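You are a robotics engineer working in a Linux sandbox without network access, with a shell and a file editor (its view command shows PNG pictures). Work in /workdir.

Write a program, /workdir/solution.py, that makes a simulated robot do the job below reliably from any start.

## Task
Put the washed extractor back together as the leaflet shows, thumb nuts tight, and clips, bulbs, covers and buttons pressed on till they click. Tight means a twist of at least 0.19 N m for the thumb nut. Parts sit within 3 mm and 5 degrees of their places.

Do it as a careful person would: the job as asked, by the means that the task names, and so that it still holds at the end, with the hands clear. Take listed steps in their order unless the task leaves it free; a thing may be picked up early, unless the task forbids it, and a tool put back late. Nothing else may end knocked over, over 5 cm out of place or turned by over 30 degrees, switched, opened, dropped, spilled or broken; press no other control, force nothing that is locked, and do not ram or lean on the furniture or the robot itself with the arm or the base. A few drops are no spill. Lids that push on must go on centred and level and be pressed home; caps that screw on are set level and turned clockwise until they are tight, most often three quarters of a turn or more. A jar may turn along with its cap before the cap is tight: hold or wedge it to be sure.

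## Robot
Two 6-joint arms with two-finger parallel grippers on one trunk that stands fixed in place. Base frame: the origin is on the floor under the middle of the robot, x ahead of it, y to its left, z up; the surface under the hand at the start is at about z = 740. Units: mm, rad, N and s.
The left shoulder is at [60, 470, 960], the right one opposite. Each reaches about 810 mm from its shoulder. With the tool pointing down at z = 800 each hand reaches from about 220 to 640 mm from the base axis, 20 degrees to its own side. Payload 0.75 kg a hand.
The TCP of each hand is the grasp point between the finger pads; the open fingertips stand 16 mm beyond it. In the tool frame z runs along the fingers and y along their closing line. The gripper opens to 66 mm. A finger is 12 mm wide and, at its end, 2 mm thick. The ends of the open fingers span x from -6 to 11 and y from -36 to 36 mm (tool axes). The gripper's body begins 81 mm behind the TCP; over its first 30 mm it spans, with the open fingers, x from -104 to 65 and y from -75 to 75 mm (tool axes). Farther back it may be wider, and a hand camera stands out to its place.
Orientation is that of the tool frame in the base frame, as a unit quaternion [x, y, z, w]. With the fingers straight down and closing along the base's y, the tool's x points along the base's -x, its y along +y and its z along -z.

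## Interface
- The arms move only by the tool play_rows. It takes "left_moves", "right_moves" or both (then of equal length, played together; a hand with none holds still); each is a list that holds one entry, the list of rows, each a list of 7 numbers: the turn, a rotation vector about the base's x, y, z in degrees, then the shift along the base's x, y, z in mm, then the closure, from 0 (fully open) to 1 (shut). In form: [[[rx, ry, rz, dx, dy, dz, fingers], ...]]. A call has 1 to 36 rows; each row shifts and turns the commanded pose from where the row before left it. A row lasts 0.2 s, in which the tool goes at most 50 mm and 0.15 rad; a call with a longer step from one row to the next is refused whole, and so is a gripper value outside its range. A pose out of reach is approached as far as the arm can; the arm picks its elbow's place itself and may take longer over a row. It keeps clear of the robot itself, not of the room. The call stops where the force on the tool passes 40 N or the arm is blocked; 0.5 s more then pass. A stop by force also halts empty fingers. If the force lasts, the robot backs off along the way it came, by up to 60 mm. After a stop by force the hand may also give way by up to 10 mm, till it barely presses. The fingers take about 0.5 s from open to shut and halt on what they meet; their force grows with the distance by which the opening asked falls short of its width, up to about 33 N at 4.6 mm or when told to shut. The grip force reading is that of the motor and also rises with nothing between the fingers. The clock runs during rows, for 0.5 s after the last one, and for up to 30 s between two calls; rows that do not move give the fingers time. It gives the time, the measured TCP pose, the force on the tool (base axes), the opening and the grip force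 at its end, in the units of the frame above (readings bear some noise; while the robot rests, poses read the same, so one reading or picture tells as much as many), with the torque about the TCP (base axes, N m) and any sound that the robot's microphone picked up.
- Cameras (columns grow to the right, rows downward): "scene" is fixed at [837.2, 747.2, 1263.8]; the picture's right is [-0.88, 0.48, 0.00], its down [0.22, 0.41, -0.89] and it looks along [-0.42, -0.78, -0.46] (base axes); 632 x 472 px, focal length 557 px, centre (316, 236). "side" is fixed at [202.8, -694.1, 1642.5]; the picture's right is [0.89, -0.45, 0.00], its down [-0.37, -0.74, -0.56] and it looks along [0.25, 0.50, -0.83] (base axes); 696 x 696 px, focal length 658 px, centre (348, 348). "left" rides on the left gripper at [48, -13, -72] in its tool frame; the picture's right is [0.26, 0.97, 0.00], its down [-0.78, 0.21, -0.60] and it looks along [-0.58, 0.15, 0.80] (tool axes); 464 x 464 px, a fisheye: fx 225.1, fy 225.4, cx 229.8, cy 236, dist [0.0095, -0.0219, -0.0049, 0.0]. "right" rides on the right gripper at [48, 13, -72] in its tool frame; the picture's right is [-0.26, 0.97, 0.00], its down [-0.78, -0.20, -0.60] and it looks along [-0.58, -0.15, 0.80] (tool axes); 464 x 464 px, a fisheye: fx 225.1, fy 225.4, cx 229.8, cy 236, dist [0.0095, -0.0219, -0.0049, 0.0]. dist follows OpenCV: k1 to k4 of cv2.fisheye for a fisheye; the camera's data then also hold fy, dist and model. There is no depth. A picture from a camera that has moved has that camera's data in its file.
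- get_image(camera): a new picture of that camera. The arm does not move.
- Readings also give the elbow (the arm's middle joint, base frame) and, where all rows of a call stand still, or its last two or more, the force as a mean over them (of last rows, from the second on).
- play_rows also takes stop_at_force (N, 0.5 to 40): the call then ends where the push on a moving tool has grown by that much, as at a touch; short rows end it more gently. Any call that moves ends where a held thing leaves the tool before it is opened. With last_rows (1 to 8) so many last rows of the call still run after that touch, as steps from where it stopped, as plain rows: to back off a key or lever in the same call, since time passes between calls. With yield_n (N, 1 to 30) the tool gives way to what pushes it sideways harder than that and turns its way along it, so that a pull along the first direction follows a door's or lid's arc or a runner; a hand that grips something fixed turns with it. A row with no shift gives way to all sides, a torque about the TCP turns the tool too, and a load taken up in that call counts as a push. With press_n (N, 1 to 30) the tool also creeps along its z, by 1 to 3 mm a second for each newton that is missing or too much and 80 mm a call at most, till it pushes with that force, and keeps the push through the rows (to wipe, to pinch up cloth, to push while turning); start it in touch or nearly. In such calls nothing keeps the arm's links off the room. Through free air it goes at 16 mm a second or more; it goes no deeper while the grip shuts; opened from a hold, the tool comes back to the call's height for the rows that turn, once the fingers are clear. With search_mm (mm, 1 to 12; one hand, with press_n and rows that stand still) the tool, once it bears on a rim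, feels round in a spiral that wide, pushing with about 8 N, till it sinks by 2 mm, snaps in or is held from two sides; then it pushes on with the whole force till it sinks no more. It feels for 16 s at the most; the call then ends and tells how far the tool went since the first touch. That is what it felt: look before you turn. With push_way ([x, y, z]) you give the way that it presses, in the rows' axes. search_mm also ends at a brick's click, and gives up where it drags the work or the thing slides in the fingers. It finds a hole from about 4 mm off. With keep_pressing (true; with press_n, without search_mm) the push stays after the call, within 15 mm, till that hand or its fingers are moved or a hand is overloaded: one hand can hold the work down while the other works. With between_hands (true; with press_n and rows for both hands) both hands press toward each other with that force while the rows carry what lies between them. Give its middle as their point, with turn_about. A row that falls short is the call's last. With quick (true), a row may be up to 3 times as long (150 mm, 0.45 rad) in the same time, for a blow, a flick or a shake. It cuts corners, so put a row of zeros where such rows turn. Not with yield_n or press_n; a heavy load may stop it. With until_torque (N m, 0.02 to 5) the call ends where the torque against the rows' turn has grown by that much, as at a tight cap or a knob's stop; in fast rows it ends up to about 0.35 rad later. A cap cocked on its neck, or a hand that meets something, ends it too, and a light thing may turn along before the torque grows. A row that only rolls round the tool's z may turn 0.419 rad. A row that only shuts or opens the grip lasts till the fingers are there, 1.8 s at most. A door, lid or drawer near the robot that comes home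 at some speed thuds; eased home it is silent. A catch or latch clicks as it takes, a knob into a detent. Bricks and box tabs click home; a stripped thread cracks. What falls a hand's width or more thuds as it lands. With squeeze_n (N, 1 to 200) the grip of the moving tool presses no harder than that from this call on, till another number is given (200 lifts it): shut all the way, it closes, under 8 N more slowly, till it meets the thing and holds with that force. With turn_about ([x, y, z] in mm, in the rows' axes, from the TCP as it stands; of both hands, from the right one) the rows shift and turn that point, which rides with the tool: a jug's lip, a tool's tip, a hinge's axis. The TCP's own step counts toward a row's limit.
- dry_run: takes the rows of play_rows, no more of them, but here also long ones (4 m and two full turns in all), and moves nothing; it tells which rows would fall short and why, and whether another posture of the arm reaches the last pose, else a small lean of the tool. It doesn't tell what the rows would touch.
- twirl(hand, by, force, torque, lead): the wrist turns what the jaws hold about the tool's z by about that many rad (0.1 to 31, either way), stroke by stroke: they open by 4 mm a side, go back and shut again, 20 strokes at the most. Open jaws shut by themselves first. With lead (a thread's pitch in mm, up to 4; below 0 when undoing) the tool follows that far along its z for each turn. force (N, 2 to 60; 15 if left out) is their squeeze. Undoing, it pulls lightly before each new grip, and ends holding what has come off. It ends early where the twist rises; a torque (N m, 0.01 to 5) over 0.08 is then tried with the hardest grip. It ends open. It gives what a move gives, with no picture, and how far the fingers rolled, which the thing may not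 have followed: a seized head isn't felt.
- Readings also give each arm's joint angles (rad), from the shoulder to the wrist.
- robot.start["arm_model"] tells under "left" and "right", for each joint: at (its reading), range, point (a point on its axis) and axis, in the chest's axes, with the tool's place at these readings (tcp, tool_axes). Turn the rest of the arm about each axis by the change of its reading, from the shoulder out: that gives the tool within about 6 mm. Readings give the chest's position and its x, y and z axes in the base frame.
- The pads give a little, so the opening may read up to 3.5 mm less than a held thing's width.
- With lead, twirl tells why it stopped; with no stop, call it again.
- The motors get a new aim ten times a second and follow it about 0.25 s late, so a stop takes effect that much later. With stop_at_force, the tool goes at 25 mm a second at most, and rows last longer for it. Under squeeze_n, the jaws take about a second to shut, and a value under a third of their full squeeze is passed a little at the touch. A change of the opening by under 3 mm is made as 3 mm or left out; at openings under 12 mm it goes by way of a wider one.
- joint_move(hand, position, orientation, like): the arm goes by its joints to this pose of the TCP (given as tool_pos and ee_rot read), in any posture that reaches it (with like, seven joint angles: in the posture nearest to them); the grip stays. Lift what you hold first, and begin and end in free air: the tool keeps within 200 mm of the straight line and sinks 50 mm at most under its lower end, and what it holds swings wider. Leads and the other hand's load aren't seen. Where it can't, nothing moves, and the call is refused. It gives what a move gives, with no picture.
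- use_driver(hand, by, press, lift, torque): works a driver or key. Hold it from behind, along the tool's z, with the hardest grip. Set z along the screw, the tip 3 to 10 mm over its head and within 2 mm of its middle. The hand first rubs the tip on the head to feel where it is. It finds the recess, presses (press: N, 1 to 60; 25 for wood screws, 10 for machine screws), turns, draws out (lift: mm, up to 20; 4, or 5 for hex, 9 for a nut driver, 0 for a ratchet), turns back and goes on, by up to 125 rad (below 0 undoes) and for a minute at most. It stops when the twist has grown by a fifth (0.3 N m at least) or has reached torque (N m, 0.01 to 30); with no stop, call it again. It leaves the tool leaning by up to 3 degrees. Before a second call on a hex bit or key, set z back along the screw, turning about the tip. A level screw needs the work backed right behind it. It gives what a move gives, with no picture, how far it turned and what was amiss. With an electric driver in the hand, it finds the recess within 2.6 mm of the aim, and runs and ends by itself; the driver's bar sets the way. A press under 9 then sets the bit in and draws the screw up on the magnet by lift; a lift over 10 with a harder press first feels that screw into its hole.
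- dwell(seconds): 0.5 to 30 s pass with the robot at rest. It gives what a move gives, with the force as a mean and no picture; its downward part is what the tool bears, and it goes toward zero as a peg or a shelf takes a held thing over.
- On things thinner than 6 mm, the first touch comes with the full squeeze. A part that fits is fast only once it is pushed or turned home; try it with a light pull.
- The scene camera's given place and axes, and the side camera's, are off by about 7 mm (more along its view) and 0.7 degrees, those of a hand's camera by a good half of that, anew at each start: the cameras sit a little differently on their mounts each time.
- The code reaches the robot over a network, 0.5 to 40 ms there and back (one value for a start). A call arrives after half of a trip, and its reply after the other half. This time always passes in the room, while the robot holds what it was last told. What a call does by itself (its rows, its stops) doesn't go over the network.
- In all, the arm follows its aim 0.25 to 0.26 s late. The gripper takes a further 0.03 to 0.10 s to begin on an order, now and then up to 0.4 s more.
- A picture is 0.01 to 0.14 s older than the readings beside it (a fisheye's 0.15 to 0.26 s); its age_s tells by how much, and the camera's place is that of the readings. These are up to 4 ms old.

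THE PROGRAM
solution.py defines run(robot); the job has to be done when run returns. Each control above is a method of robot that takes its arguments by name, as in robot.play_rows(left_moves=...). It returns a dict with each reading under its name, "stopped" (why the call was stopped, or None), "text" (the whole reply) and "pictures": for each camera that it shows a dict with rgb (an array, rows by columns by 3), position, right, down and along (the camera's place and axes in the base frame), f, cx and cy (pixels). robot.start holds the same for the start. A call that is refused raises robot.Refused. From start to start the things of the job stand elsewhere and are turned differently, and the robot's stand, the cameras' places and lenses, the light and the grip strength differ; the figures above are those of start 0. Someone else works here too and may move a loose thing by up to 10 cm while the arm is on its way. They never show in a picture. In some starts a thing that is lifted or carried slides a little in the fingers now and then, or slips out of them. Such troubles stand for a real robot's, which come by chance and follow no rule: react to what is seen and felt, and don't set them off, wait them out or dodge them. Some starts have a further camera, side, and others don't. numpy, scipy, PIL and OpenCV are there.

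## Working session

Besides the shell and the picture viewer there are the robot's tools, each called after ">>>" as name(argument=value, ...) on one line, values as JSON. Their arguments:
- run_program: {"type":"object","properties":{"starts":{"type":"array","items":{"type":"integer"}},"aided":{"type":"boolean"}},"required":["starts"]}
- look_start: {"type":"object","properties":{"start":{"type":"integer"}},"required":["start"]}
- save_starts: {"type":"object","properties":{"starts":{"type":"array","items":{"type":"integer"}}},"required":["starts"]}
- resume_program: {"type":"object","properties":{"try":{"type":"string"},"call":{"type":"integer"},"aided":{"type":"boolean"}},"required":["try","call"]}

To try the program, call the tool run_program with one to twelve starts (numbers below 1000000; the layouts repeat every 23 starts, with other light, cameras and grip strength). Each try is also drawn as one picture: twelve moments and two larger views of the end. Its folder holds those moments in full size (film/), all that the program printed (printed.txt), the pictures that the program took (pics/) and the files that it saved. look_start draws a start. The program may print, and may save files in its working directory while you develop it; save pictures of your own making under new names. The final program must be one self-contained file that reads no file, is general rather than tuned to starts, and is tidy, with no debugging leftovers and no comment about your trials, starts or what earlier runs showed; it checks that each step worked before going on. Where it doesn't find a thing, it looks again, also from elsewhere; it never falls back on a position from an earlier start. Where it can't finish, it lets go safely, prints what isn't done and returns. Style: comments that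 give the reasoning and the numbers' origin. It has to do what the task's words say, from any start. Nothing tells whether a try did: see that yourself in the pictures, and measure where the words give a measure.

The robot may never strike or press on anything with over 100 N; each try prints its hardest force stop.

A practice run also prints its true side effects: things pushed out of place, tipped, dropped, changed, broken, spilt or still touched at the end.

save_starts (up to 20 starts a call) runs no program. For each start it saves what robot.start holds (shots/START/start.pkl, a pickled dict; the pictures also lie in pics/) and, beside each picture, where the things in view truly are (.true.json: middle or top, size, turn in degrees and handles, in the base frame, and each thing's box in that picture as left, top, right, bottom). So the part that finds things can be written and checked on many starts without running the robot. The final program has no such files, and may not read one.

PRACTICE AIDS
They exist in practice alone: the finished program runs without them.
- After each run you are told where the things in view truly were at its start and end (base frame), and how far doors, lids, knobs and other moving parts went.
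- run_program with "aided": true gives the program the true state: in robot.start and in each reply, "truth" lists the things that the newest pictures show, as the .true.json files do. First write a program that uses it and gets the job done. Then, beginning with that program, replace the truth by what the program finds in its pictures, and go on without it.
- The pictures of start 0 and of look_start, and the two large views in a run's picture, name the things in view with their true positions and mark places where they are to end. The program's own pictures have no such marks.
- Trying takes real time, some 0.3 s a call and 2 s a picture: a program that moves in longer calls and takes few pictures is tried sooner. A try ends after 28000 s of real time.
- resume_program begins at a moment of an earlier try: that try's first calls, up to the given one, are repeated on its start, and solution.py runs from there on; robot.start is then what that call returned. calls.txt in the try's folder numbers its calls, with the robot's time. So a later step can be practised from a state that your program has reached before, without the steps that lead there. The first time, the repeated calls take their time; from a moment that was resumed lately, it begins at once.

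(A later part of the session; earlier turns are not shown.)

```bash
cd /workdir && ls && wc -l src/*.py dev/*.py
```

```text
dev
pics
runs
shots
solution.py
src
start0
tools
v
   196 src/10_geometry.py
   207 src/20_picture.py
    77 src/30_body.py
   174 src/35_parts.py
   189 src/40_arm.py
    72 src/60_survey.py
    98 src/65_scene.py
   169 src/70_plan.py
   141 src/72_planner.py
    21 src/75_steps.py
   157 src/80_job.py
    39 dev/ba_body.py
    44 dev/calib.py
    21 dev/det.py
    46 dev/exp_009.py
    62 dev/harness.py
    32 dev/joints.py
    35 dev/kin.py
  1501 dev/main.py
    24 dev/parts_data.py
    32 dev/plan.py
    36 dev/rec.py
     9 dev/resurvey.py
    13 dev/sect.py
    15 dev/sv.py
    79 dev/vis.py
    21 dev/why.py
  3510 total
```

```bash
cd /workdir && cat src/10_geometry.py src/20_picture.py
```

```text
import copy
import functools
import itertools

import cv2
import numpy as np
from scipy.optimize import least_squares
from scipy.spatial.transform import Rotation

# ----------------------------------------------------------------------------------------------
# Poses (4 x 4, mm) and the arm's kinematics
# ----------------------------------------------------------------------------------------------

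DEG = np.pi / 180
UP = np.array([0.0, 0.0, 1.0])


def rot_x(a):
    c, s = np.cos(a), np.sin(a)
    return np.array([[1, 0, 0], [0, c, -s], [0, s, c]])


def rot_y(a):
    c, s = np.cos(a), np.sin(a)
    return np.array([[c, 0, s], [0, 1, 0], [-s, 0, c]])


def rot_z(a):
    c, s = np.cos(a), np.sin(a)
    return np.array([[c, -s, 0], [s, c, 0], [0, 0, 1]])


def to_rotvec(R):
    return Rotation.from_matrix(R).as_rotvec()


def from_rotvec(v):
    return cv2.Rodrigues(np.array(v, float))[0]


def pose(R=None, p=(0, 0, 0)):
    T = np.eye(4)
    T[:3, 3] = p
    if R is not None:
        T[:3, :3] = R
    return T


def inverse(T):
    return pose(T[:3, :3].T, -T[:3, :3].T @ T[:3, 3])


def apply(T, points):
    return np.asarray(points, float) @ T[:3, :3].T + T[:3, 3]


def shifted(T, d):
    return pose(T[:3, :3], T[:3, 3] + d)


def raised(T, height):
    return shifted(T, height * UP)


def turned(T, R, about):
    """T after the base-frame rotation R about a point."""
    return pose(R @ T[:3, :3], about + R @ (T[:3, 3] - about))


def small(x):
    """The pose of a shift and a rotation vector."""
    return pose(from_rotvec(x[3:]), x[:3])


def gap(A, B):
    """Shift and rotation vector from A to B, in A's own axes."""
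    D = inverse(A) @ B
    return np.r_[D[:3, 3], to_rotvec(D[:3, :3])]


def norm(v):
    return float(np.linalg.norm(v))


def wrap(a, period=2 * np.pi):
    return (a + period / 2) % period - period / 2


def yaw_of(T):
    return np.arctan2(T[1, 0], T[0, 0])


def lean_of(T):
    return np.arccos(np.clip(T[2, 2], -1, 1))


def tool_axes(heading, tilt):
    """Closing line level; the fingers point down and, by tilt, toward the heading."""
    return rot_z(heading) @ rot_y(np.pi - tilt)


def toward(heading):
    return np.array([np.cos(heading), np.sin(heading), 0.0])


def heading_of(T):
    return np.arctan2(-T[0, 1], T[1, 1])


class Kinematics:
    """Waist, shoulder, elbow and a roll-pitch-roll wrist; all sizes from the robot's arm_model."""

    def __init__(self, model, chest):
        real = [0, 1, 3, 4, 5, 6]  # the third of the seven listed joints does not move
        points, at = np.array(model["point"]) + chest, np.array(model["at"])
        self.limits = np.array(model["range"])[real]
        self.shoulder = points[1]
        self.sense = np.sign(model["axis"][0][2])  # one arm is the mirror image of the other
        upper = points[3] - points[1]
        self.upper, self.fore = norm(upper), norm(points[5] - points[3])
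        self.hand = norm(model["tcp"] + chest - points[5])
        out = rot_z(self.sense * at[0])[:, 0]
        self.bend = np.arctan2(upper @ out, upper[2]) - at[1]  # the upper arm is cranked

    def links(self, q):
        """The tool's pose, the joints' axes and a point on each."""
        s = self.sense
        waist = rot_z(s * q[0])
        elbow = self.shoulder + waist @ rot_y(q[1] + self.bend)[:, 2] * self.upper
        fore = waist @ rot_y(q[1] + q[2])
        wrist = elbow + fore[:, 2] * self.fore
        rolled = fore @ rot_z(s * q[3])
        R = rolled @ rot_y(q[4]) @ rot_z(s * q[5])
        axes = [s * UP, waist[:, 1], waist[:, 1], s * fore[:, 2], rolled[:, 1], s * R[:, 2]]
        points = [self.shoulder, self.shoulder, elbow, wrist, wrist, wrist]
        return pose(R, wrist + R[:, 2] * self.hand), np.array(axes), np.array(points)

    def forward(self, q):
        return self.links(q)[0]

    def jacobian(self, q, point):
        _, axes, points = self.links(q)
        return np.vstack([np.cross(axes, point - points).T, axes.T])

    def wrist(self, T):
        return T[:3, 3] - T[:3, 2] * self.hand - self.shoulder

    def bearing(self, p):
        return np.arctan2(p[1] - self.shoulder[1], p[0] - self.shoulder[0])

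    def solve(self, T):
        """Joint angles with the elbow up; a pose too far away gives the stretched arm."""
        w, a, b, s = self.wrist(T), self.upper, self.fore, self.sense
        bearing = np.arctan2(w[1], w[0])
        elbow = np.arccos(np.clip((w @ w - a * a - b * b) / (2 * a * b), -1, 1))
        lift = np.arctan2(np.hypot(w[0], w[1]), w[2]) - np.arctan2(b * np.sin(elbow), a + b * np.cos(elbow))
        M = (rot_z(bearing) @ rot_y(lift + elbow)).T @ T[:3, :3]
        return np.array([s * bearing, lift - self.bend, elbow + self.bend, s * np.arctan2(M[1, 2], M[0, 2]),
                         np.arccos(np.clip(M[2, 2], -1, 1)), s * np.arctan2(M[2, 1], -M[2, 0])])

    def reach_left(self, T):
        """How many mm farther out the wrist could go: till the arm is stretched or, low down, till
        the shoulder is at its end (a degree of it is worth 3 mm there)."""
        return min(self.upper + self.fore - 3 - norm(self.wrist(T)), 3 * ((self.limits[1, 1] - self.solve(T)[1]) / DEG - 1.5))

    def spare(self, T):
        """The reach left; below 0 for a pose to keep out of. Near a straight wrist the arm flips
        it, and the last joint needs room to turn."""
        q = self.solve(T) / DEG
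        return self.reach_left(T) if 14 < q[4] < 118 and abs(q[3]) < 115 and abs(q[5]) < 167 and q[2] < 170 else -1.0

    def straight(self, A, B, step=25.0):
        """Poses along a line from A to B, without A."""
        d, w = B[:3, 3] - A[:3, 3], to_rotvec(B[:3, :3] @ A[:3, :3].T)
        n = int(max(norm(d) / step, norm(w) / 0.1)) + 1
        return [pose(from_rotvec(w * t) @ A[:3, :3], A[:3, 3] + d * t) for t in np.arange(1, n + 1) / n]

    def swing(self, A, B):
        """Poses from A to B, without A, with the wrist going round the shoulder. Such a way stays
        in reach, keeps a held part level and never winds the last joint past its end."""
        ends, tilts = [], []
        for T in (A, B):
            w = self.wrist(T)
            bearing = np.arctan2(w[1], w[0])
            ends.append(np.array([np.hypot(w[0], w[1]), w[2], bearing, wrap(heading_of(T) - bearing)]))
            tilts.append(rot_z(-heading_of(T)) @ T[:3, :3])
        change, tip = ends[1] - ends[0], to_rotvec(tilts[1] @ tilts[0].T)
        turn = np.hypot(change[2] + change[3], norm(tip))
        length = norm([change[0], change[1], change[2] * max(ends[0][0], ends[1][0])]) + self.hand * norm(tip)
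        n, out = int(max(length / 35, turn / 0.12)) + 1, []
        for t in np.arange(1, n + 1) / n:
            r, z, bearing, roll = ends[0] + t * change
            R = rot_z(bearing + roll) @ from_rotvec(tip * t) @ tilts[0]
            out.append(pose(R, self.shoulder + [r * np.cos(bearing), r * np.sin(bearing), z] + R[:, 2] * self.hand))
        return out

# ----------------------------------------------------------------------------------------------
# Shapes. A solid is an upright cylinder or box; an edge sample is a point and a tangent, with the
# top face on the tangent's left.
# ----------------------------------------------------------------------------------------------

def line(a, b, step=4.0):
    a, b = np.array(a, float), np.array(b, float)
    count = max(2, int(norm(b - a) / step))
    share = (np.arange(count)[:, None] + 1) / (count + 1)
    return np.hstack([a + share * (b - a), np.tile((b - a) / norm(b - a), (count, 1))])


def circle(x, y, z, r, step=3.0):
    a = np.linspace(0, 2 * np.pi, max(16, int(2 * np.pi * r / step)), endpoint=False)
    return np.stack([x + r * np.cos(a), y + r * np.sin(a), z + 0 * a, -np.sin(a), np.cos(a), 0 * a], 1)


def rectangle(x, y, z, half_x, half_y, step=4.0):
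    corners = [(x + i * half_x, y + j * half_y, z) for i, j in ((-1, -1), (1, -1), (1, 1), (-1, 1))]
    return np.vstack([line(corners[i - 1], corners[i], step) for i in range(4)])


def hole(edges):
    return edges * [1, 1, 1, -1, -1, -1]


class Cylinder:
    def __init__(self, radius, low, high, x=0.0, y=0.0):
        self.radius, self.low, self.high, self.middle = radius, low, high, np.array([x, y])

    def rim(self, z):
        return circle(*self.middle, z, self.radius, max(2.0, self.radius / 10))

    def uprights(self, eye):
        """Where the side's outline stands as seen from the eye."""
        d = eye[:2] - self.middle
        half = np.arccos(min(self.radius / (norm(d) + 1e-9), 1))
        return [self.middle + self.radius * rot_z(np.arctan2(d[1], d[0]) + s * half)[:2, 0] for s in (-1, 1)]

    def beside(self, P):
        return np.hypot(*(P[:, :2] - self.middle).T) - self.radius

    def crossing(self, P, D):
        """The stretch of each ray P + t D that lies within the outline."""
        p, d = P[:, :2] - self.middle, D[:, :2]
        a, b = (d * d).sum(1) + 1e-12, (p * d).sum(1)
        root = np.sqrt(np.maximum(b * b - a * ((p * p).sum(1) - self.radius ** 2), 0))
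        return (-b - root) / a, (-b + root) / a


class Box:
    def __init__(self, half_x, half_y, low, high, x=0.0, y=0.0, corner=0.0):
        self.half, self.low, self.high, self.middle = np.array([half_x, half_y]), low, high, np.array([x, y])
        self.corner = corner  # the radius of its upright edges

    def rim(self, z):
        edges = rectangle(*self.middle, z, *self.half)
        return edges[self.beside(edges) < 0.2]

    def uprights(self, eye):
        axes = [self.middle + (self.half - self.corner) * (i, j) for i in (-1, 1) for j in (-1, 1)]
        return [u for a in axes for u in Cylinder(self.corner, 0, 0, *a).uprights(eye)] if self.corner else axes

    def beside(self, P):
        d = np.abs(P[:, :2] - self.middle) - self.half + self.corner
        return np.hypot(*np.maximum(d, 0).T) + np.minimum(d.max(1), 0) - self.corner

    def crossing(self, P, D):
        ends = (np.array([-self.half, self.half])[:, None] + self.middle - P[:, :2]) / (D[:, :2] + 1e-9)
        return ends.min(0).max(1), ends.max(0).min(1)


def distance(solids, P):
    """From each point to the nearest solid; below zero inside one."""
    out = np.full(len(P), np.inf)
    for solid in solids:
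        a, b = solid.beside(P), np.maximum(solid.low - P[:, 2], P[:, 2] - solid.high)
        out = np.minimum(out, np.hypot(np.maximum(a, 0), np.maximum(b, 0)) + np.minimum(np.maximum(a, b), 0))
    return out


def hidden(solids, P, eye):
    """Which points have more than a millimetre of solid between them and the eye."""
    D = eye - P
    length, out = np.linalg.norm(D, axis=1), np.zeros(len(P), bool)
    for solid in solids:
        enter, leave = solid.crossing(P, D)
        ends = (np.array([[solid.low], [solid.high]]) - P[:, 2]) / (D[:, 2] + 1e-9)
        inside = np.minimum(np.minimum(leave, ends.max(0)), 1) - np.maximum(np.maximum(enter, ends.min(0)), 0)
        out |= inside * length > 1
    return out


# ----------------------------------------------------------------------------------------------
# Pictures and edge fitting
# ----------------------------------------------------------------------------------------------

class Picture:
    """A hand camera's fisheye picture. Points are given in the camera's frame."""

    def __init__(self, data):
        self.raw = np.asarray(data["rgb"], np.uint8)
        self.cast = np.ones(3, np.float32)
        self.focal = np.array([data["f"], data.get("fy", data["f"])])
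        self.centre = np.array([data["cx"], data["cy"]])
        self.dist = np.array(data["dist"])
        axes = np.array([data["right"], data["down"], data["along"]]).T
        self.pose = self.given = pose(Rotation.from_matrix(axes).as_matrix(), data["position"])
        self.free = self.disc = np.zeros(self.raw.shape[:2], np.uint8)  # free: the lens's disc less the fingers
        cv2.circle(self.disc, tuple(int(c) for c in self.centre), 233, 1, -1)
        self.disc[[0, 1, -2, -1]] = self.disc[:, [0, 1, -2, -1]] = 0

    def pale(self):
        """High for white alone."""
        return np.minimum.reduce(cv2.split(self.raw)).astype(np.float32)

    def _stretch(self, angle):
        a, k = np.minimum(angle * angle, 1.7), self.dist
        return 1 + a * (k[0] + a * (k[1] + a * (k[2] + a * k[3])))

    def project(self, P):
        r = np.hypot(P[..., 0], P[..., 1]) + 1e-9
        angle = np.arctan2(r, P[..., 2])
        return P[..., :2] * (angle * self._stretch(angle) / r)[..., None] * self.focal + self.centre

    def ray(self, uv):
        x = (np.asarray(uv, float) - self.centre) / self.focal
        angle = r = np.hypot(x[..., 0], x[..., 1]) + 1e-9
        for _ in range(6):
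            angle = r / self._stretch(angle)
        return np.concatenate([x * (np.sin(angle) / r)[..., None], np.cos(angle)[..., None]], -1)

    @staticmethod
    def sample(image, uv):
        """The image's values at a list or a grid of pixels."""
        if uv.ndim == 2:  # OpenCV takes rows of limited length
            rows = [Picture.sample(image, uv[None, i:i + 30000])[0] for i in range(0, len(uv), 30000)]
            return np.concatenate(rows) if rows else image[0, :0]
        return cv2.remap(image, uv.astype(np.float32), None, cv2.INTER_LINEAR)

    def pixels(self, points):
        """The pixels of points in the base frame."""
        return self.project(apply(inverse(self.pose), points))

    def sees(self, points, things=()):
        """Which points lie clear of the fingers and of the things, each its solids and its pose."""
        shown = self.sample(self.free, self.pixels(points)) > 0
        for solids, T in things:
            back = inverse(T)
            shown &= ~hidden(solids, apply(back, points), apply(back, self.pose[:3, 3]))
        return shown

    def offsets(self, T, edges, reach, tone):
        """For each edge sample of a thing at T (base frame): how far along its normal the picture
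        has an edge (px), how steep that is, and how the offset changes with a small motion of the
        thing in its own axes. With a tone (a mix of the colours, or an image) only a rise of it
        toward the face counts, without one any change of colour."""
        M = inverse(self.pose) @ T
        P = apply(M, edges[:, :3])
        uv = self.project(P)
        slopes = np.stack([self.project(P + 0.01 * axis) - uv for axis in M[:3, :3].T], 1) * 100
        along = (slopes * edges[:, 3:, None]).sum(1)
        along /= np.linalg.norm(along, axis=1, keepdims=True) + 1e-9
        normal = along[:, ::-1] * [1, -1]
        steps = np.arange(-reach - 1, reach + 1.01, 0.5)
        grid = uv[:, None] + steps[:, None] * normal[:, None]
        image = tone if isinstance(tone, np.ndarray) else self.raw
        profile = sum(self.sample(image, grid + k * along[:, None]).astype(np.float32) for k in (-0.8, 0, 0.8)) / 3
        if isinstance(tone, tuple):
            profile = profile @ (tone / self.cast)
        rise, at = (profile[:, 3:] - profile[:, :-3]) / 1.5, (steps[3:] + steps[:-3]) / 2
        if rise.ndim == 3:
            rise = np.linalg.norm(rise, axis=2)
        peak = (rise[:, 1:-1] >= rise[:, :-2]) & (rise[:, 1:-1] > rise[:, 2:])
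        merit = peak * np.maximum(rise[:, 1:-1], 0) * np.exp(-(at[1:-1] / reach) ** 2)
        best, row = merit.argmax(1) + 1, np.arange(len(uv))
        a, b, c = rise[row, best - 1], rise[row, best], rise[row, best + 1]
        offset = at[best] + np.clip(0.25 * (a - c) / np.minimum(a - 2 * b + c, -1e-6), -0.5, 0.5)
        shift = (slopes * normal[:, None]).sum(2)
        return offset, b * (merit.max(1) > 0), np.hstack([shift, np.cross(edges[:, :3], shift)])


class Fit:
    """A thing's pose refined on the edges of a picture, looked for within so many pixels, round
    after round. `edges(T)` gives those in view, as pairs of samples and the tone that shows them.
    The prior is a pose and its spread along and about the given axes."""

    def __init__(self, picture, T, edges, reaches, prior, spread, axes=np.eye(3), bleed=0.0):
        own = np.kron(np.eye(2), axes.T @ T[:3, :3]) / np.array(spread)[:, None]
        stiffness = own.T @ own
        self.pose, self.support, self.count, self.information = T, 0.0, 0, stiffness
        for reach in reaches:
            seen = [picture.offsets(self.pose, samples, reach, tone) for samples, tone in edges(self.pose) if len(samples)]
            if not seen:
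                return
            offset, slope, J = (np.concatenate(x) for x in zip(*seen))
            offset = offset + bleed
            trust, pull, x = np.clip((slope - 2.5) / 10, 0, 1), gap(self.pose, prior), np.zeros(6)  # grain stays under 2.5
            for share in (1, 0.5, 0.3, 0.2):  # outliers lose their say step by step
                weight = 2 * trust / (1 + ((offset - J @ x) / max(reach * share, 0.6)) ** 2) ** 2
                self.information = J.T @ (J * weight[:, None]) + stiffness
                x = np.linalg.solve(self.information, J.T @ (weight * offset) + stiffness @ pull)
            self.pose = self.pose @ small(x)
            agree = np.minimum(4 * trust, 1) * (np.abs(offset - J @ x) < 0.9)
            self.support, self.count = float(agree.mean()), len(offset)
```

```bash
cd /workdir && cat src/30_body.py src/35_parts.py
```

```text
# ----------------------------------------------------------------------------------------------
# The extractor's body, measured in the hand cameras' pictures. Its frame: x along the long side,
# y toward the back (away from the buttons), z = 0 in the top face.
# ----------------------------------------------------------------------------------------------

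TABLE = 740.0
BODY_HEIGHT = 52.3
BODY_HALF = (179.5, 112.7)
FAN = (0.0, 32.3)
WELLS = [(-120.0, 32.3), (120.0, 32.3)]
POCKET = (62.1, -82.8)
STUDS = [(0.0, -32.7), (0.0, 97.3)]
PEGS = [(-120.0, -32.7), (120.0, -32.7)]
SOCKETS = [(-148.0, -81.0), (148.0, -81.0)]
DISCS = {"red": (-11.8, -79.9), "green": (-49.8, -79.9), "yellow": (-87.9, -79.9)}
OPENINGS = ([Cylinder(54.4, -40, 0, *FAN), Box(31.85, 18.9, -20, 0, *POCKET)] + [Box(42, 57.15, -30, 0, *w) for w in WELLS]
            + [Cylinder(13.4, 0, 0, *d) for d in DISCS.values()])
BODY = [Box(*BODY_HALF, -BODY_HEIGHT, 0)]
TOP_EDGES = np.vstack([rectangle(0, 0, 0, *BODY_HALF, 5)] + [hole(o.rim(0)) for o in OPENINGS])


def level_grid(low, high, z, step):
    """Points on a level plane; rows go along y, columns along x."""
    x, y = np.meshgrid(np.arange(low[0], high[0], step), np.arange(low[1], high[1], step))
    return np.stack([x, y, np.full(x.shape, float(z))], -1)


def body_guesses(picture):
    """Rough poses of the body: where the picture, laid on the top face's plane, is white on the
    face and darker in its openings and round it."""
    step, z = 5.0, TABLE + BODY_HEIGHT
    grid = level_grid((0, -650), (950, 650), z, step)
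    uv = picture.pixels(grid)
    pale, free = picture.sample(picture.pale(), uv), picture.sample(picture.free, uv)
    white = np.percentile(pale[free > 0], 95)
    evidence = (np.clip((pale / white - 0.8) / 0.12, -1, 1) * free).astype(np.float32)
    window = level_grid((-240, -240), (241, 241), 0, step)
    found = []
    for yaw in np.arange(0, 360, 5) * DEG:
        P = window.reshape(-1, 3) @ rot_z(yaw)
        outside = BODY[0].beside(P)
        face = (outside < 0) & (distance(OPENINGS, P) > 0)
        template = np.where(face, 1, -1.0 * (outside < 20)).astype(np.float32).reshape(window.shape[:2])
        _, score, _, (column, row) = cv2.minMaxLoc(cv2.filter2D(evidence, -1, template, borderType=cv2.BORDER_CONSTANT))
        found.append((score, pose(rot_z(yaw), grid[row, column])))
    return [T for _, T in sorted(found, key=lambda f: -f[0])[:4]]


def fit_body(picture, guess, spread, reaches, things=()):
    """Fit the top face's edges. White spreads over a darker neighbour by about 0.28 px."""
    pale = picture.pale()
    return Fit(picture, guess, lambda T: [(TOP_EDGES[picture.sees(apply(T, TOP_EDGES[:, :3]), things)], pale)],
               reaches, guess, spread, bleed=0.28)


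def colour_cast(pictures, body):
    """The colour that the white top face takes on, where it isn't overexposed."""
    spots = level_grid((-170, -105), (170, 105), 0, 8).reshape(-1, 3)
    spots = apply(body, spots[distance(OPENINGS, spots) > 6])
    seen = np.vstack([p.sample(p.raw, p.pixels(spots[p.sees(spots)])) for p in pictures]).astype(np.float32)
    seen = seen[(seen.max(1) < 250) & (seen.min(1) > 120)]
    return np.median(seen / seen.mean(1, keepdims=True), 0) if len(seen) > 20 else np.ones(3, np.float32)


def search_body(picture, guesses, things=()):
    """The best fit from guesses that may be a few centimetres and degrees off."""
    best = None
    for guess in guesses:
        for shift in ((0, 0, 0), (0, 0, 15), (0, 0, -15), (12, 12, 0), (-12, 12, 0), (12, -12, 0), (-12, -12, 0)):
            fit = fit_body(picture, shifted(guess, shift), [30] * 3 + [0.1] * 3, (14, 10, 7, 5, 3, 2, 2), things)
            if best is None or fit.support * fit.count > best.support * best.count:
                best = fit
            if best.support > 0.8 and best.count > 150:
                return best
    return best


# ----------------------------------------------------------------------------------------------
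# The loose parts. Sizes are measured in the hand cameras' pictures; a part's origin is the middle
# of its foot.
# ----------------------------------------------------------------------------------------------

TRAY_FLOOR = 4.0
NO_EDGES = np.zeros((0, 6))
# Tones: mixes of red, green and blue in which a part is lighter than what lies round it. Those
# that sum to zero are blind to shadows.
YELLOWISH, REDDISH, GREENISH, BLUISH = (1, 0, -1), (1, -1, 0), (-0.5, 1, -0.5), (0, -1, 1)
DARK, LIGHT = (-0.33, -0.33, -0.33), (1, 0, 0)


class Kind:
    """solids: its shape; marks: edges on its upper side; face: points where it has its colour
    (red, green and blue in shares of 300); contrast: its tone against the table or a tray, in
    log units; period: the turn after which it looks the same, 0 if it is round."""

    def __init__(self, name, solids, marks, face, colour, tone, contrast, period=0.0, plain=()):
        self.name, self.solids, self.marks, self.face = name, [*solids, *plain], marks, face[:, :3]
        self.colour, self.tone, self.contrast, self.period = np.array(colour), tone, contrast, period
        self.toned = solids  # the plain solids have another colour
        self.rims = np.vstack([s.rim(z) for s in self.solids for z in (s.low, s.high)])
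        self.height, self.radius = self.rims[:, 2].max(), np.hypot(*self.rims[:, :2].T).max()

    def edges(self, picture, things=(), toned=True):
        """For a Fit: the outline in the part's tone, and the marks and plain solids in colour."""
        def in_view(T):
            eye = apply(inverse(T), picture.pose[:3, 3])
            E = np.vstack([self.rims] + [line((*u, s.low), (*u, s.high), 2) for s in self.solids for u in s.uprights(eye)])
            E = E[picture.sees(apply(T, E[:, :3]), things) & ~hidden(self.solids, E[:, :3], eye)]
            across = np.cross(eye - E[:, :3], E[:, 3:])
            across /= np.linalg.norm(across, axis=1, keepdims=True) + 1e-9
            left, right = (hidden(self.solids, 2 * (E[:, :3] + s * across) - eye, eye) for s in (1, -1))
            E = np.where(right[:, None], hole(E), E)[left != right]
            own = (distance(self.toned, E[:, :3]) < 0.1) & toned
            marks = self.marks[picture.sees(apply(T, self.marks[:, :3]), things)]
            return [(E[own], self.tone), (np.vstack([E[~own], marks]), None)]

        return in_view

    def likeness(self, picture, T, things=()):
        """From 0 to 1: how well the colour fits."""
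        spots = apply(T, self.face)
        spots = spots[picture.sees(spots, things)]
        if len(spots) < 3:
            return 0.0
        colour = np.median(picture.sample(picture.raw, picture.pixels(spots)), 0) / picture.cast + 1e-3
        if norm(self.colour - 100) < 10 and (colour.mean() > 90 if self.tone is DARK else colour.mean() < 50):
            return 0.0  # black and grey differ in lightness alone
        allowed = 7 + 0.2 * norm(self.colour - 100)
        return float(np.exp(-0.5 * (norm(300 * colour / colour.sum() - self.colour) / allowed) ** 2))


def button(name, colour, tone, contrast):
    return Kind(name + " button", [Cylinder(10, 0, 18)], NO_EDGES, circle(0, 0, 18, 4), colour, tone, contrast)


EARS = [(0, -65), (0, 65)]
IMPELLER = Kind("impeller", [Cylinder(50, 0, 28)], np.vstack([circle(0, 0, 28, 41, 5), circle(0, 0, 18, 11), circle(0, 0, 18, 3.2)]),
                circle(0, 0, 28, 45), (63, 93, 143), BLUISH, 0.3)
GUARD = Kind("guard", [Cylinder(57, 0, 3), Cylinder(10, 3, 20)] + [Cylinder(11, 0, 3, *e) for e in EARS],
             np.vstack([circle(0, 0, 20, 10)] + [circle(*e, 3, 3.4) for e in EARS]), circle(0, 0, 20, 5), (101, 100, 99), REDDISH, 0.12, np.pi)
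CHARCOAL = Kind("charcoal filter", [Box(34, 55, 0, 8), Box(4, 18, 8, 23)], NO_EDGES, rectangle(0, 0, 8, 22, 42), (97, 98, 105), DARK, 0.7, np.pi)
GREASE = Kind("grease filter", [Box(40, 55, 0, 5), Box(4, 18, 5, 22)], NO_EDGES, rectangle(0, 0, 5, 26, 42), (97, 99, 104), REDDISH, 0.14, np.pi)
CUP = Kind("grease cup", [Box(29.2, 16.2, 0, 31.5, corner=2.5)], NO_EDGES, rectangle(0, 0, 30, 27, 14), (150, 100, 50), YELLOWISH, 0.6, np.pi)
NUT = Kind("thumb nut", [Cylinder(12.3, 0, 15)], circle(0, 0, 15, 3), circle(0, 0, 15, 7.5), (134, 112, 54), YELLOWISH, 0.6)
CLIP = Kind("clip", [Cylinder(14.5, 0, 2.5), Cylinder(7.8, 2.5, 19)], NO_EDGES, circle(0, 0, 19, 4), (97, 98, 105), DARK, 0.6)
BULB = Kind("bulb", [Cylinder(8, 9, 27.5)], NO_EDGES, np.vstack([circle(0, 0, z, 3) for z in (15, 21)]), (122, 112, 66), YELLOWISH, 0.4,
            plain=[Cylinder(5.7, 0, 9)])
COVER = Kind("lamp cover", [Cylinder(21.5, 0, 35)], circle(0, 0, 35, 21.5), circle(0, 0, 35, 12), (96, 100, 104), LIGHT, 0.25)
BUTTONS = {"red": button("red", (182, 61, 57), REDDISH, 0.7), "green": button("green", (82, 141, 77), GREENISH, 0.35),
           "yellow": button("yellow", (145, 123, 33), YELLOWISH, 0.9)}
COUNTS = {IMPELLER: 1, GUARD: 1, CHARCOAL: 2, GREASE: 2, CUP: 1, NUT: 3, CLIP: 2, BULB: 2, COVER: 2, **{b: 1 for b in BUTTONS.values()}}


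def aligned(kind, T, like):
    """Of the poses in which the part looks as at T, the one turned most nearly like another."""
    D = T[:3, :3].T @ like[:3, :3]
    spin = np.arctan2(D[1, 0] - D[0, 1], D[0, 0] + D[1, 1])
    return T @ pose(rot_z(spin - wrap(spin, kind.period) if kind.period else spin))


class Sighting:
    def __init__(self, kind, T, merit):
        self.kind, self.pose, self.merit = kind, T, merit

    @property
    def middle(self):
        return apply(self.pose, (0, 0, self.kind.height / 2))


def lying(kind, middle, yaw, floor):
    """A round part on its side, its top toward yaw; its x points down."""
    R = rot_z(yaw) @ rot_y(np.pi / 2)
    return pose(R, np.array([*middle[:2], floor + kind.radius]) - R[:, 2] * kind.height / 2)


def floor_under(picture, middle, radius):
    """The trays are teal; the table is grey."""
    ring = circle(middle[0], middle[1], TABLE, radius + 4)[:, :3]
    colour = picture.sample(picture.raw, picture.pixels(ring[picture.sees(ring)])) / picture.cast
    return TABLE + TRAY_FLOOR * (len(colour) > 0 and np.mean(colour[:, 1] > 1.11 * colour[:, 0]) > 0.4)


class PlanView:
    """A picture laid on a level plane a little over the table, in logs of its colours."""
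    STEP = 2.5

    def __init__(self, picture, height, around, span, things):
        self.grid = level_grid(around[:2] - span, around[:2] + span, TABLE + height, self.STEP)
        uv = picture.pixels(self.grid)
        self.logs = np.log(picture.sample(picture.raw, uv) / picture.cast + 15)
        self.free = picture.sample(picture.free, uv).astype(np.float32)
        for solids, T in things:
            back = inverse(T)
            self.free.flat[hidden(solids, apply(back, self.grid.reshape(-1, 3)), apply(back, picture.pose[:3, 3]))] = 0

    def blobs(self, kind):
        """Places and turns at which a band just inside the part's footprint is lighter in the
        part's tone than a band just outside."""
        skip = 2 if kind.radius > 40 else 1
        tone, free = (self.logs @ np.array(kind.tone, np.float32))[::skip, ::skip], self.free[::skip, ::skip].copy()
        best, turn = np.zeros_like(tone), np.zeros_like(tone)
        for yaw, bands in footprints(kind, skip * self.STEP):
            means = []
            for band in bands:
                total, share = (cv2.filter2D(a, -1, band, borderType=cv2.BORDER_CONSTANT) for a in (tone * free, free))
                means.append(np.where(share > 0.5, total / np.maximum(share, 0.5), np.nan))
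            score = np.nan_to_num(means[0] - means[1]) / kind.contrast
            best, turn = np.maximum(best, score), np.where(score > best, yaw, turn)
        peaks = np.argwhere((best > 0.45) & (best == cv2.dilate(best, np.ones((9, 9)))))
        return [(self.grid[skip * i, skip * j], turn[i, j]) for i, j in sorted(peaks, key=lambda ij: -best[tuple(ij)])[:6]]


@functools.cache
def footprints(kind, step):
    half, out = step * np.ceil((kind.radius + 9) / step), []
    window = level_grid((-half, -half), (half + 1, half + 1), 0, step)
    for yaw in np.arange(0, kind.period + 1e-3, 10 * DEG)[:18]:
        off = np.min([s.beside(window.reshape(-1, 3) @ rot_z(yaw)) for s in kind.solids], 0).reshape(window.shape[:2])
        out.append((yaw, [(band / band.sum()).astype(np.float32) for band in ((off < -1) & (off > -7), (off > 3) & (off < 9))]))
    return out


def fit_resting(picture, kind, guess, things, reaches=(7, 4, 3, 2, 2)):
    """Fit a part that rests on a level surface, whose height is known to a millimetre or two."""
    spins = kind.period > 0 or abs(guess[2, 2]) < 0.5
    spread = [10, 10, 1.2, 0.3 * DEG, 0.3 * DEG, (20 if spins else 0.1) * DEG]
    fit = Fit(picture, guess, kind.edges(picture, things), reaches, guess, spread)
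    rim = apply(fit.pose, kind.rims[:, :3])
    return Sighting(kind, fit.pose, fit.support * kind.likeness(picture, fit.pose, things) * min(1, 1.3 * picture.sees(rim, things).mean()))


def detect(picture, kinds, around, span, things):
    """The parts of these kinds that the picture shows within a span of a place, each with a merit."""
    out, plans = [], {}
    for kind in kinds:
        height = 5 if kind.solids[0].high < 10 else 18 if kind.solids[0].high >= 28 else 10
        if height not in plans:
            plans[height] = PlanView(picture, height, around, span, things)
        for middle, yaw in plans[height].blobs(kind):
            floor = floor_under(picture, middle, kind.radius)
            if kind is BULB:  # it lies on its side, and the blob is its glass alone
                guesses = [lying(kind, middle - 4 * toward(a), a, floor) for a in np.arange(0, 360, 30) * DEG]
            else:  # the cup is so tall that its blob tells little of its turn
                guesses = [pose(rot_z(yaw + a * DEG), [*middle[:2], floor]) for a in range(0, 180, 30 if kind is CUP else 180)]
            guesses = [T for T in guesses if kind.likeness(picture, T, things) > 0.1]
            if len(guesses) > 1:
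                guesses = [max((fit_resting(picture, kind, T, things, (3, 2) if kind is BULB else (9, 5, 2)) for T in guesses), key=lambda s: s.merit).pose]
            out += [fit_resting(picture, kind, T, things) for T in guesses]
    return [s for s in out if s.merit > 0.25]
```

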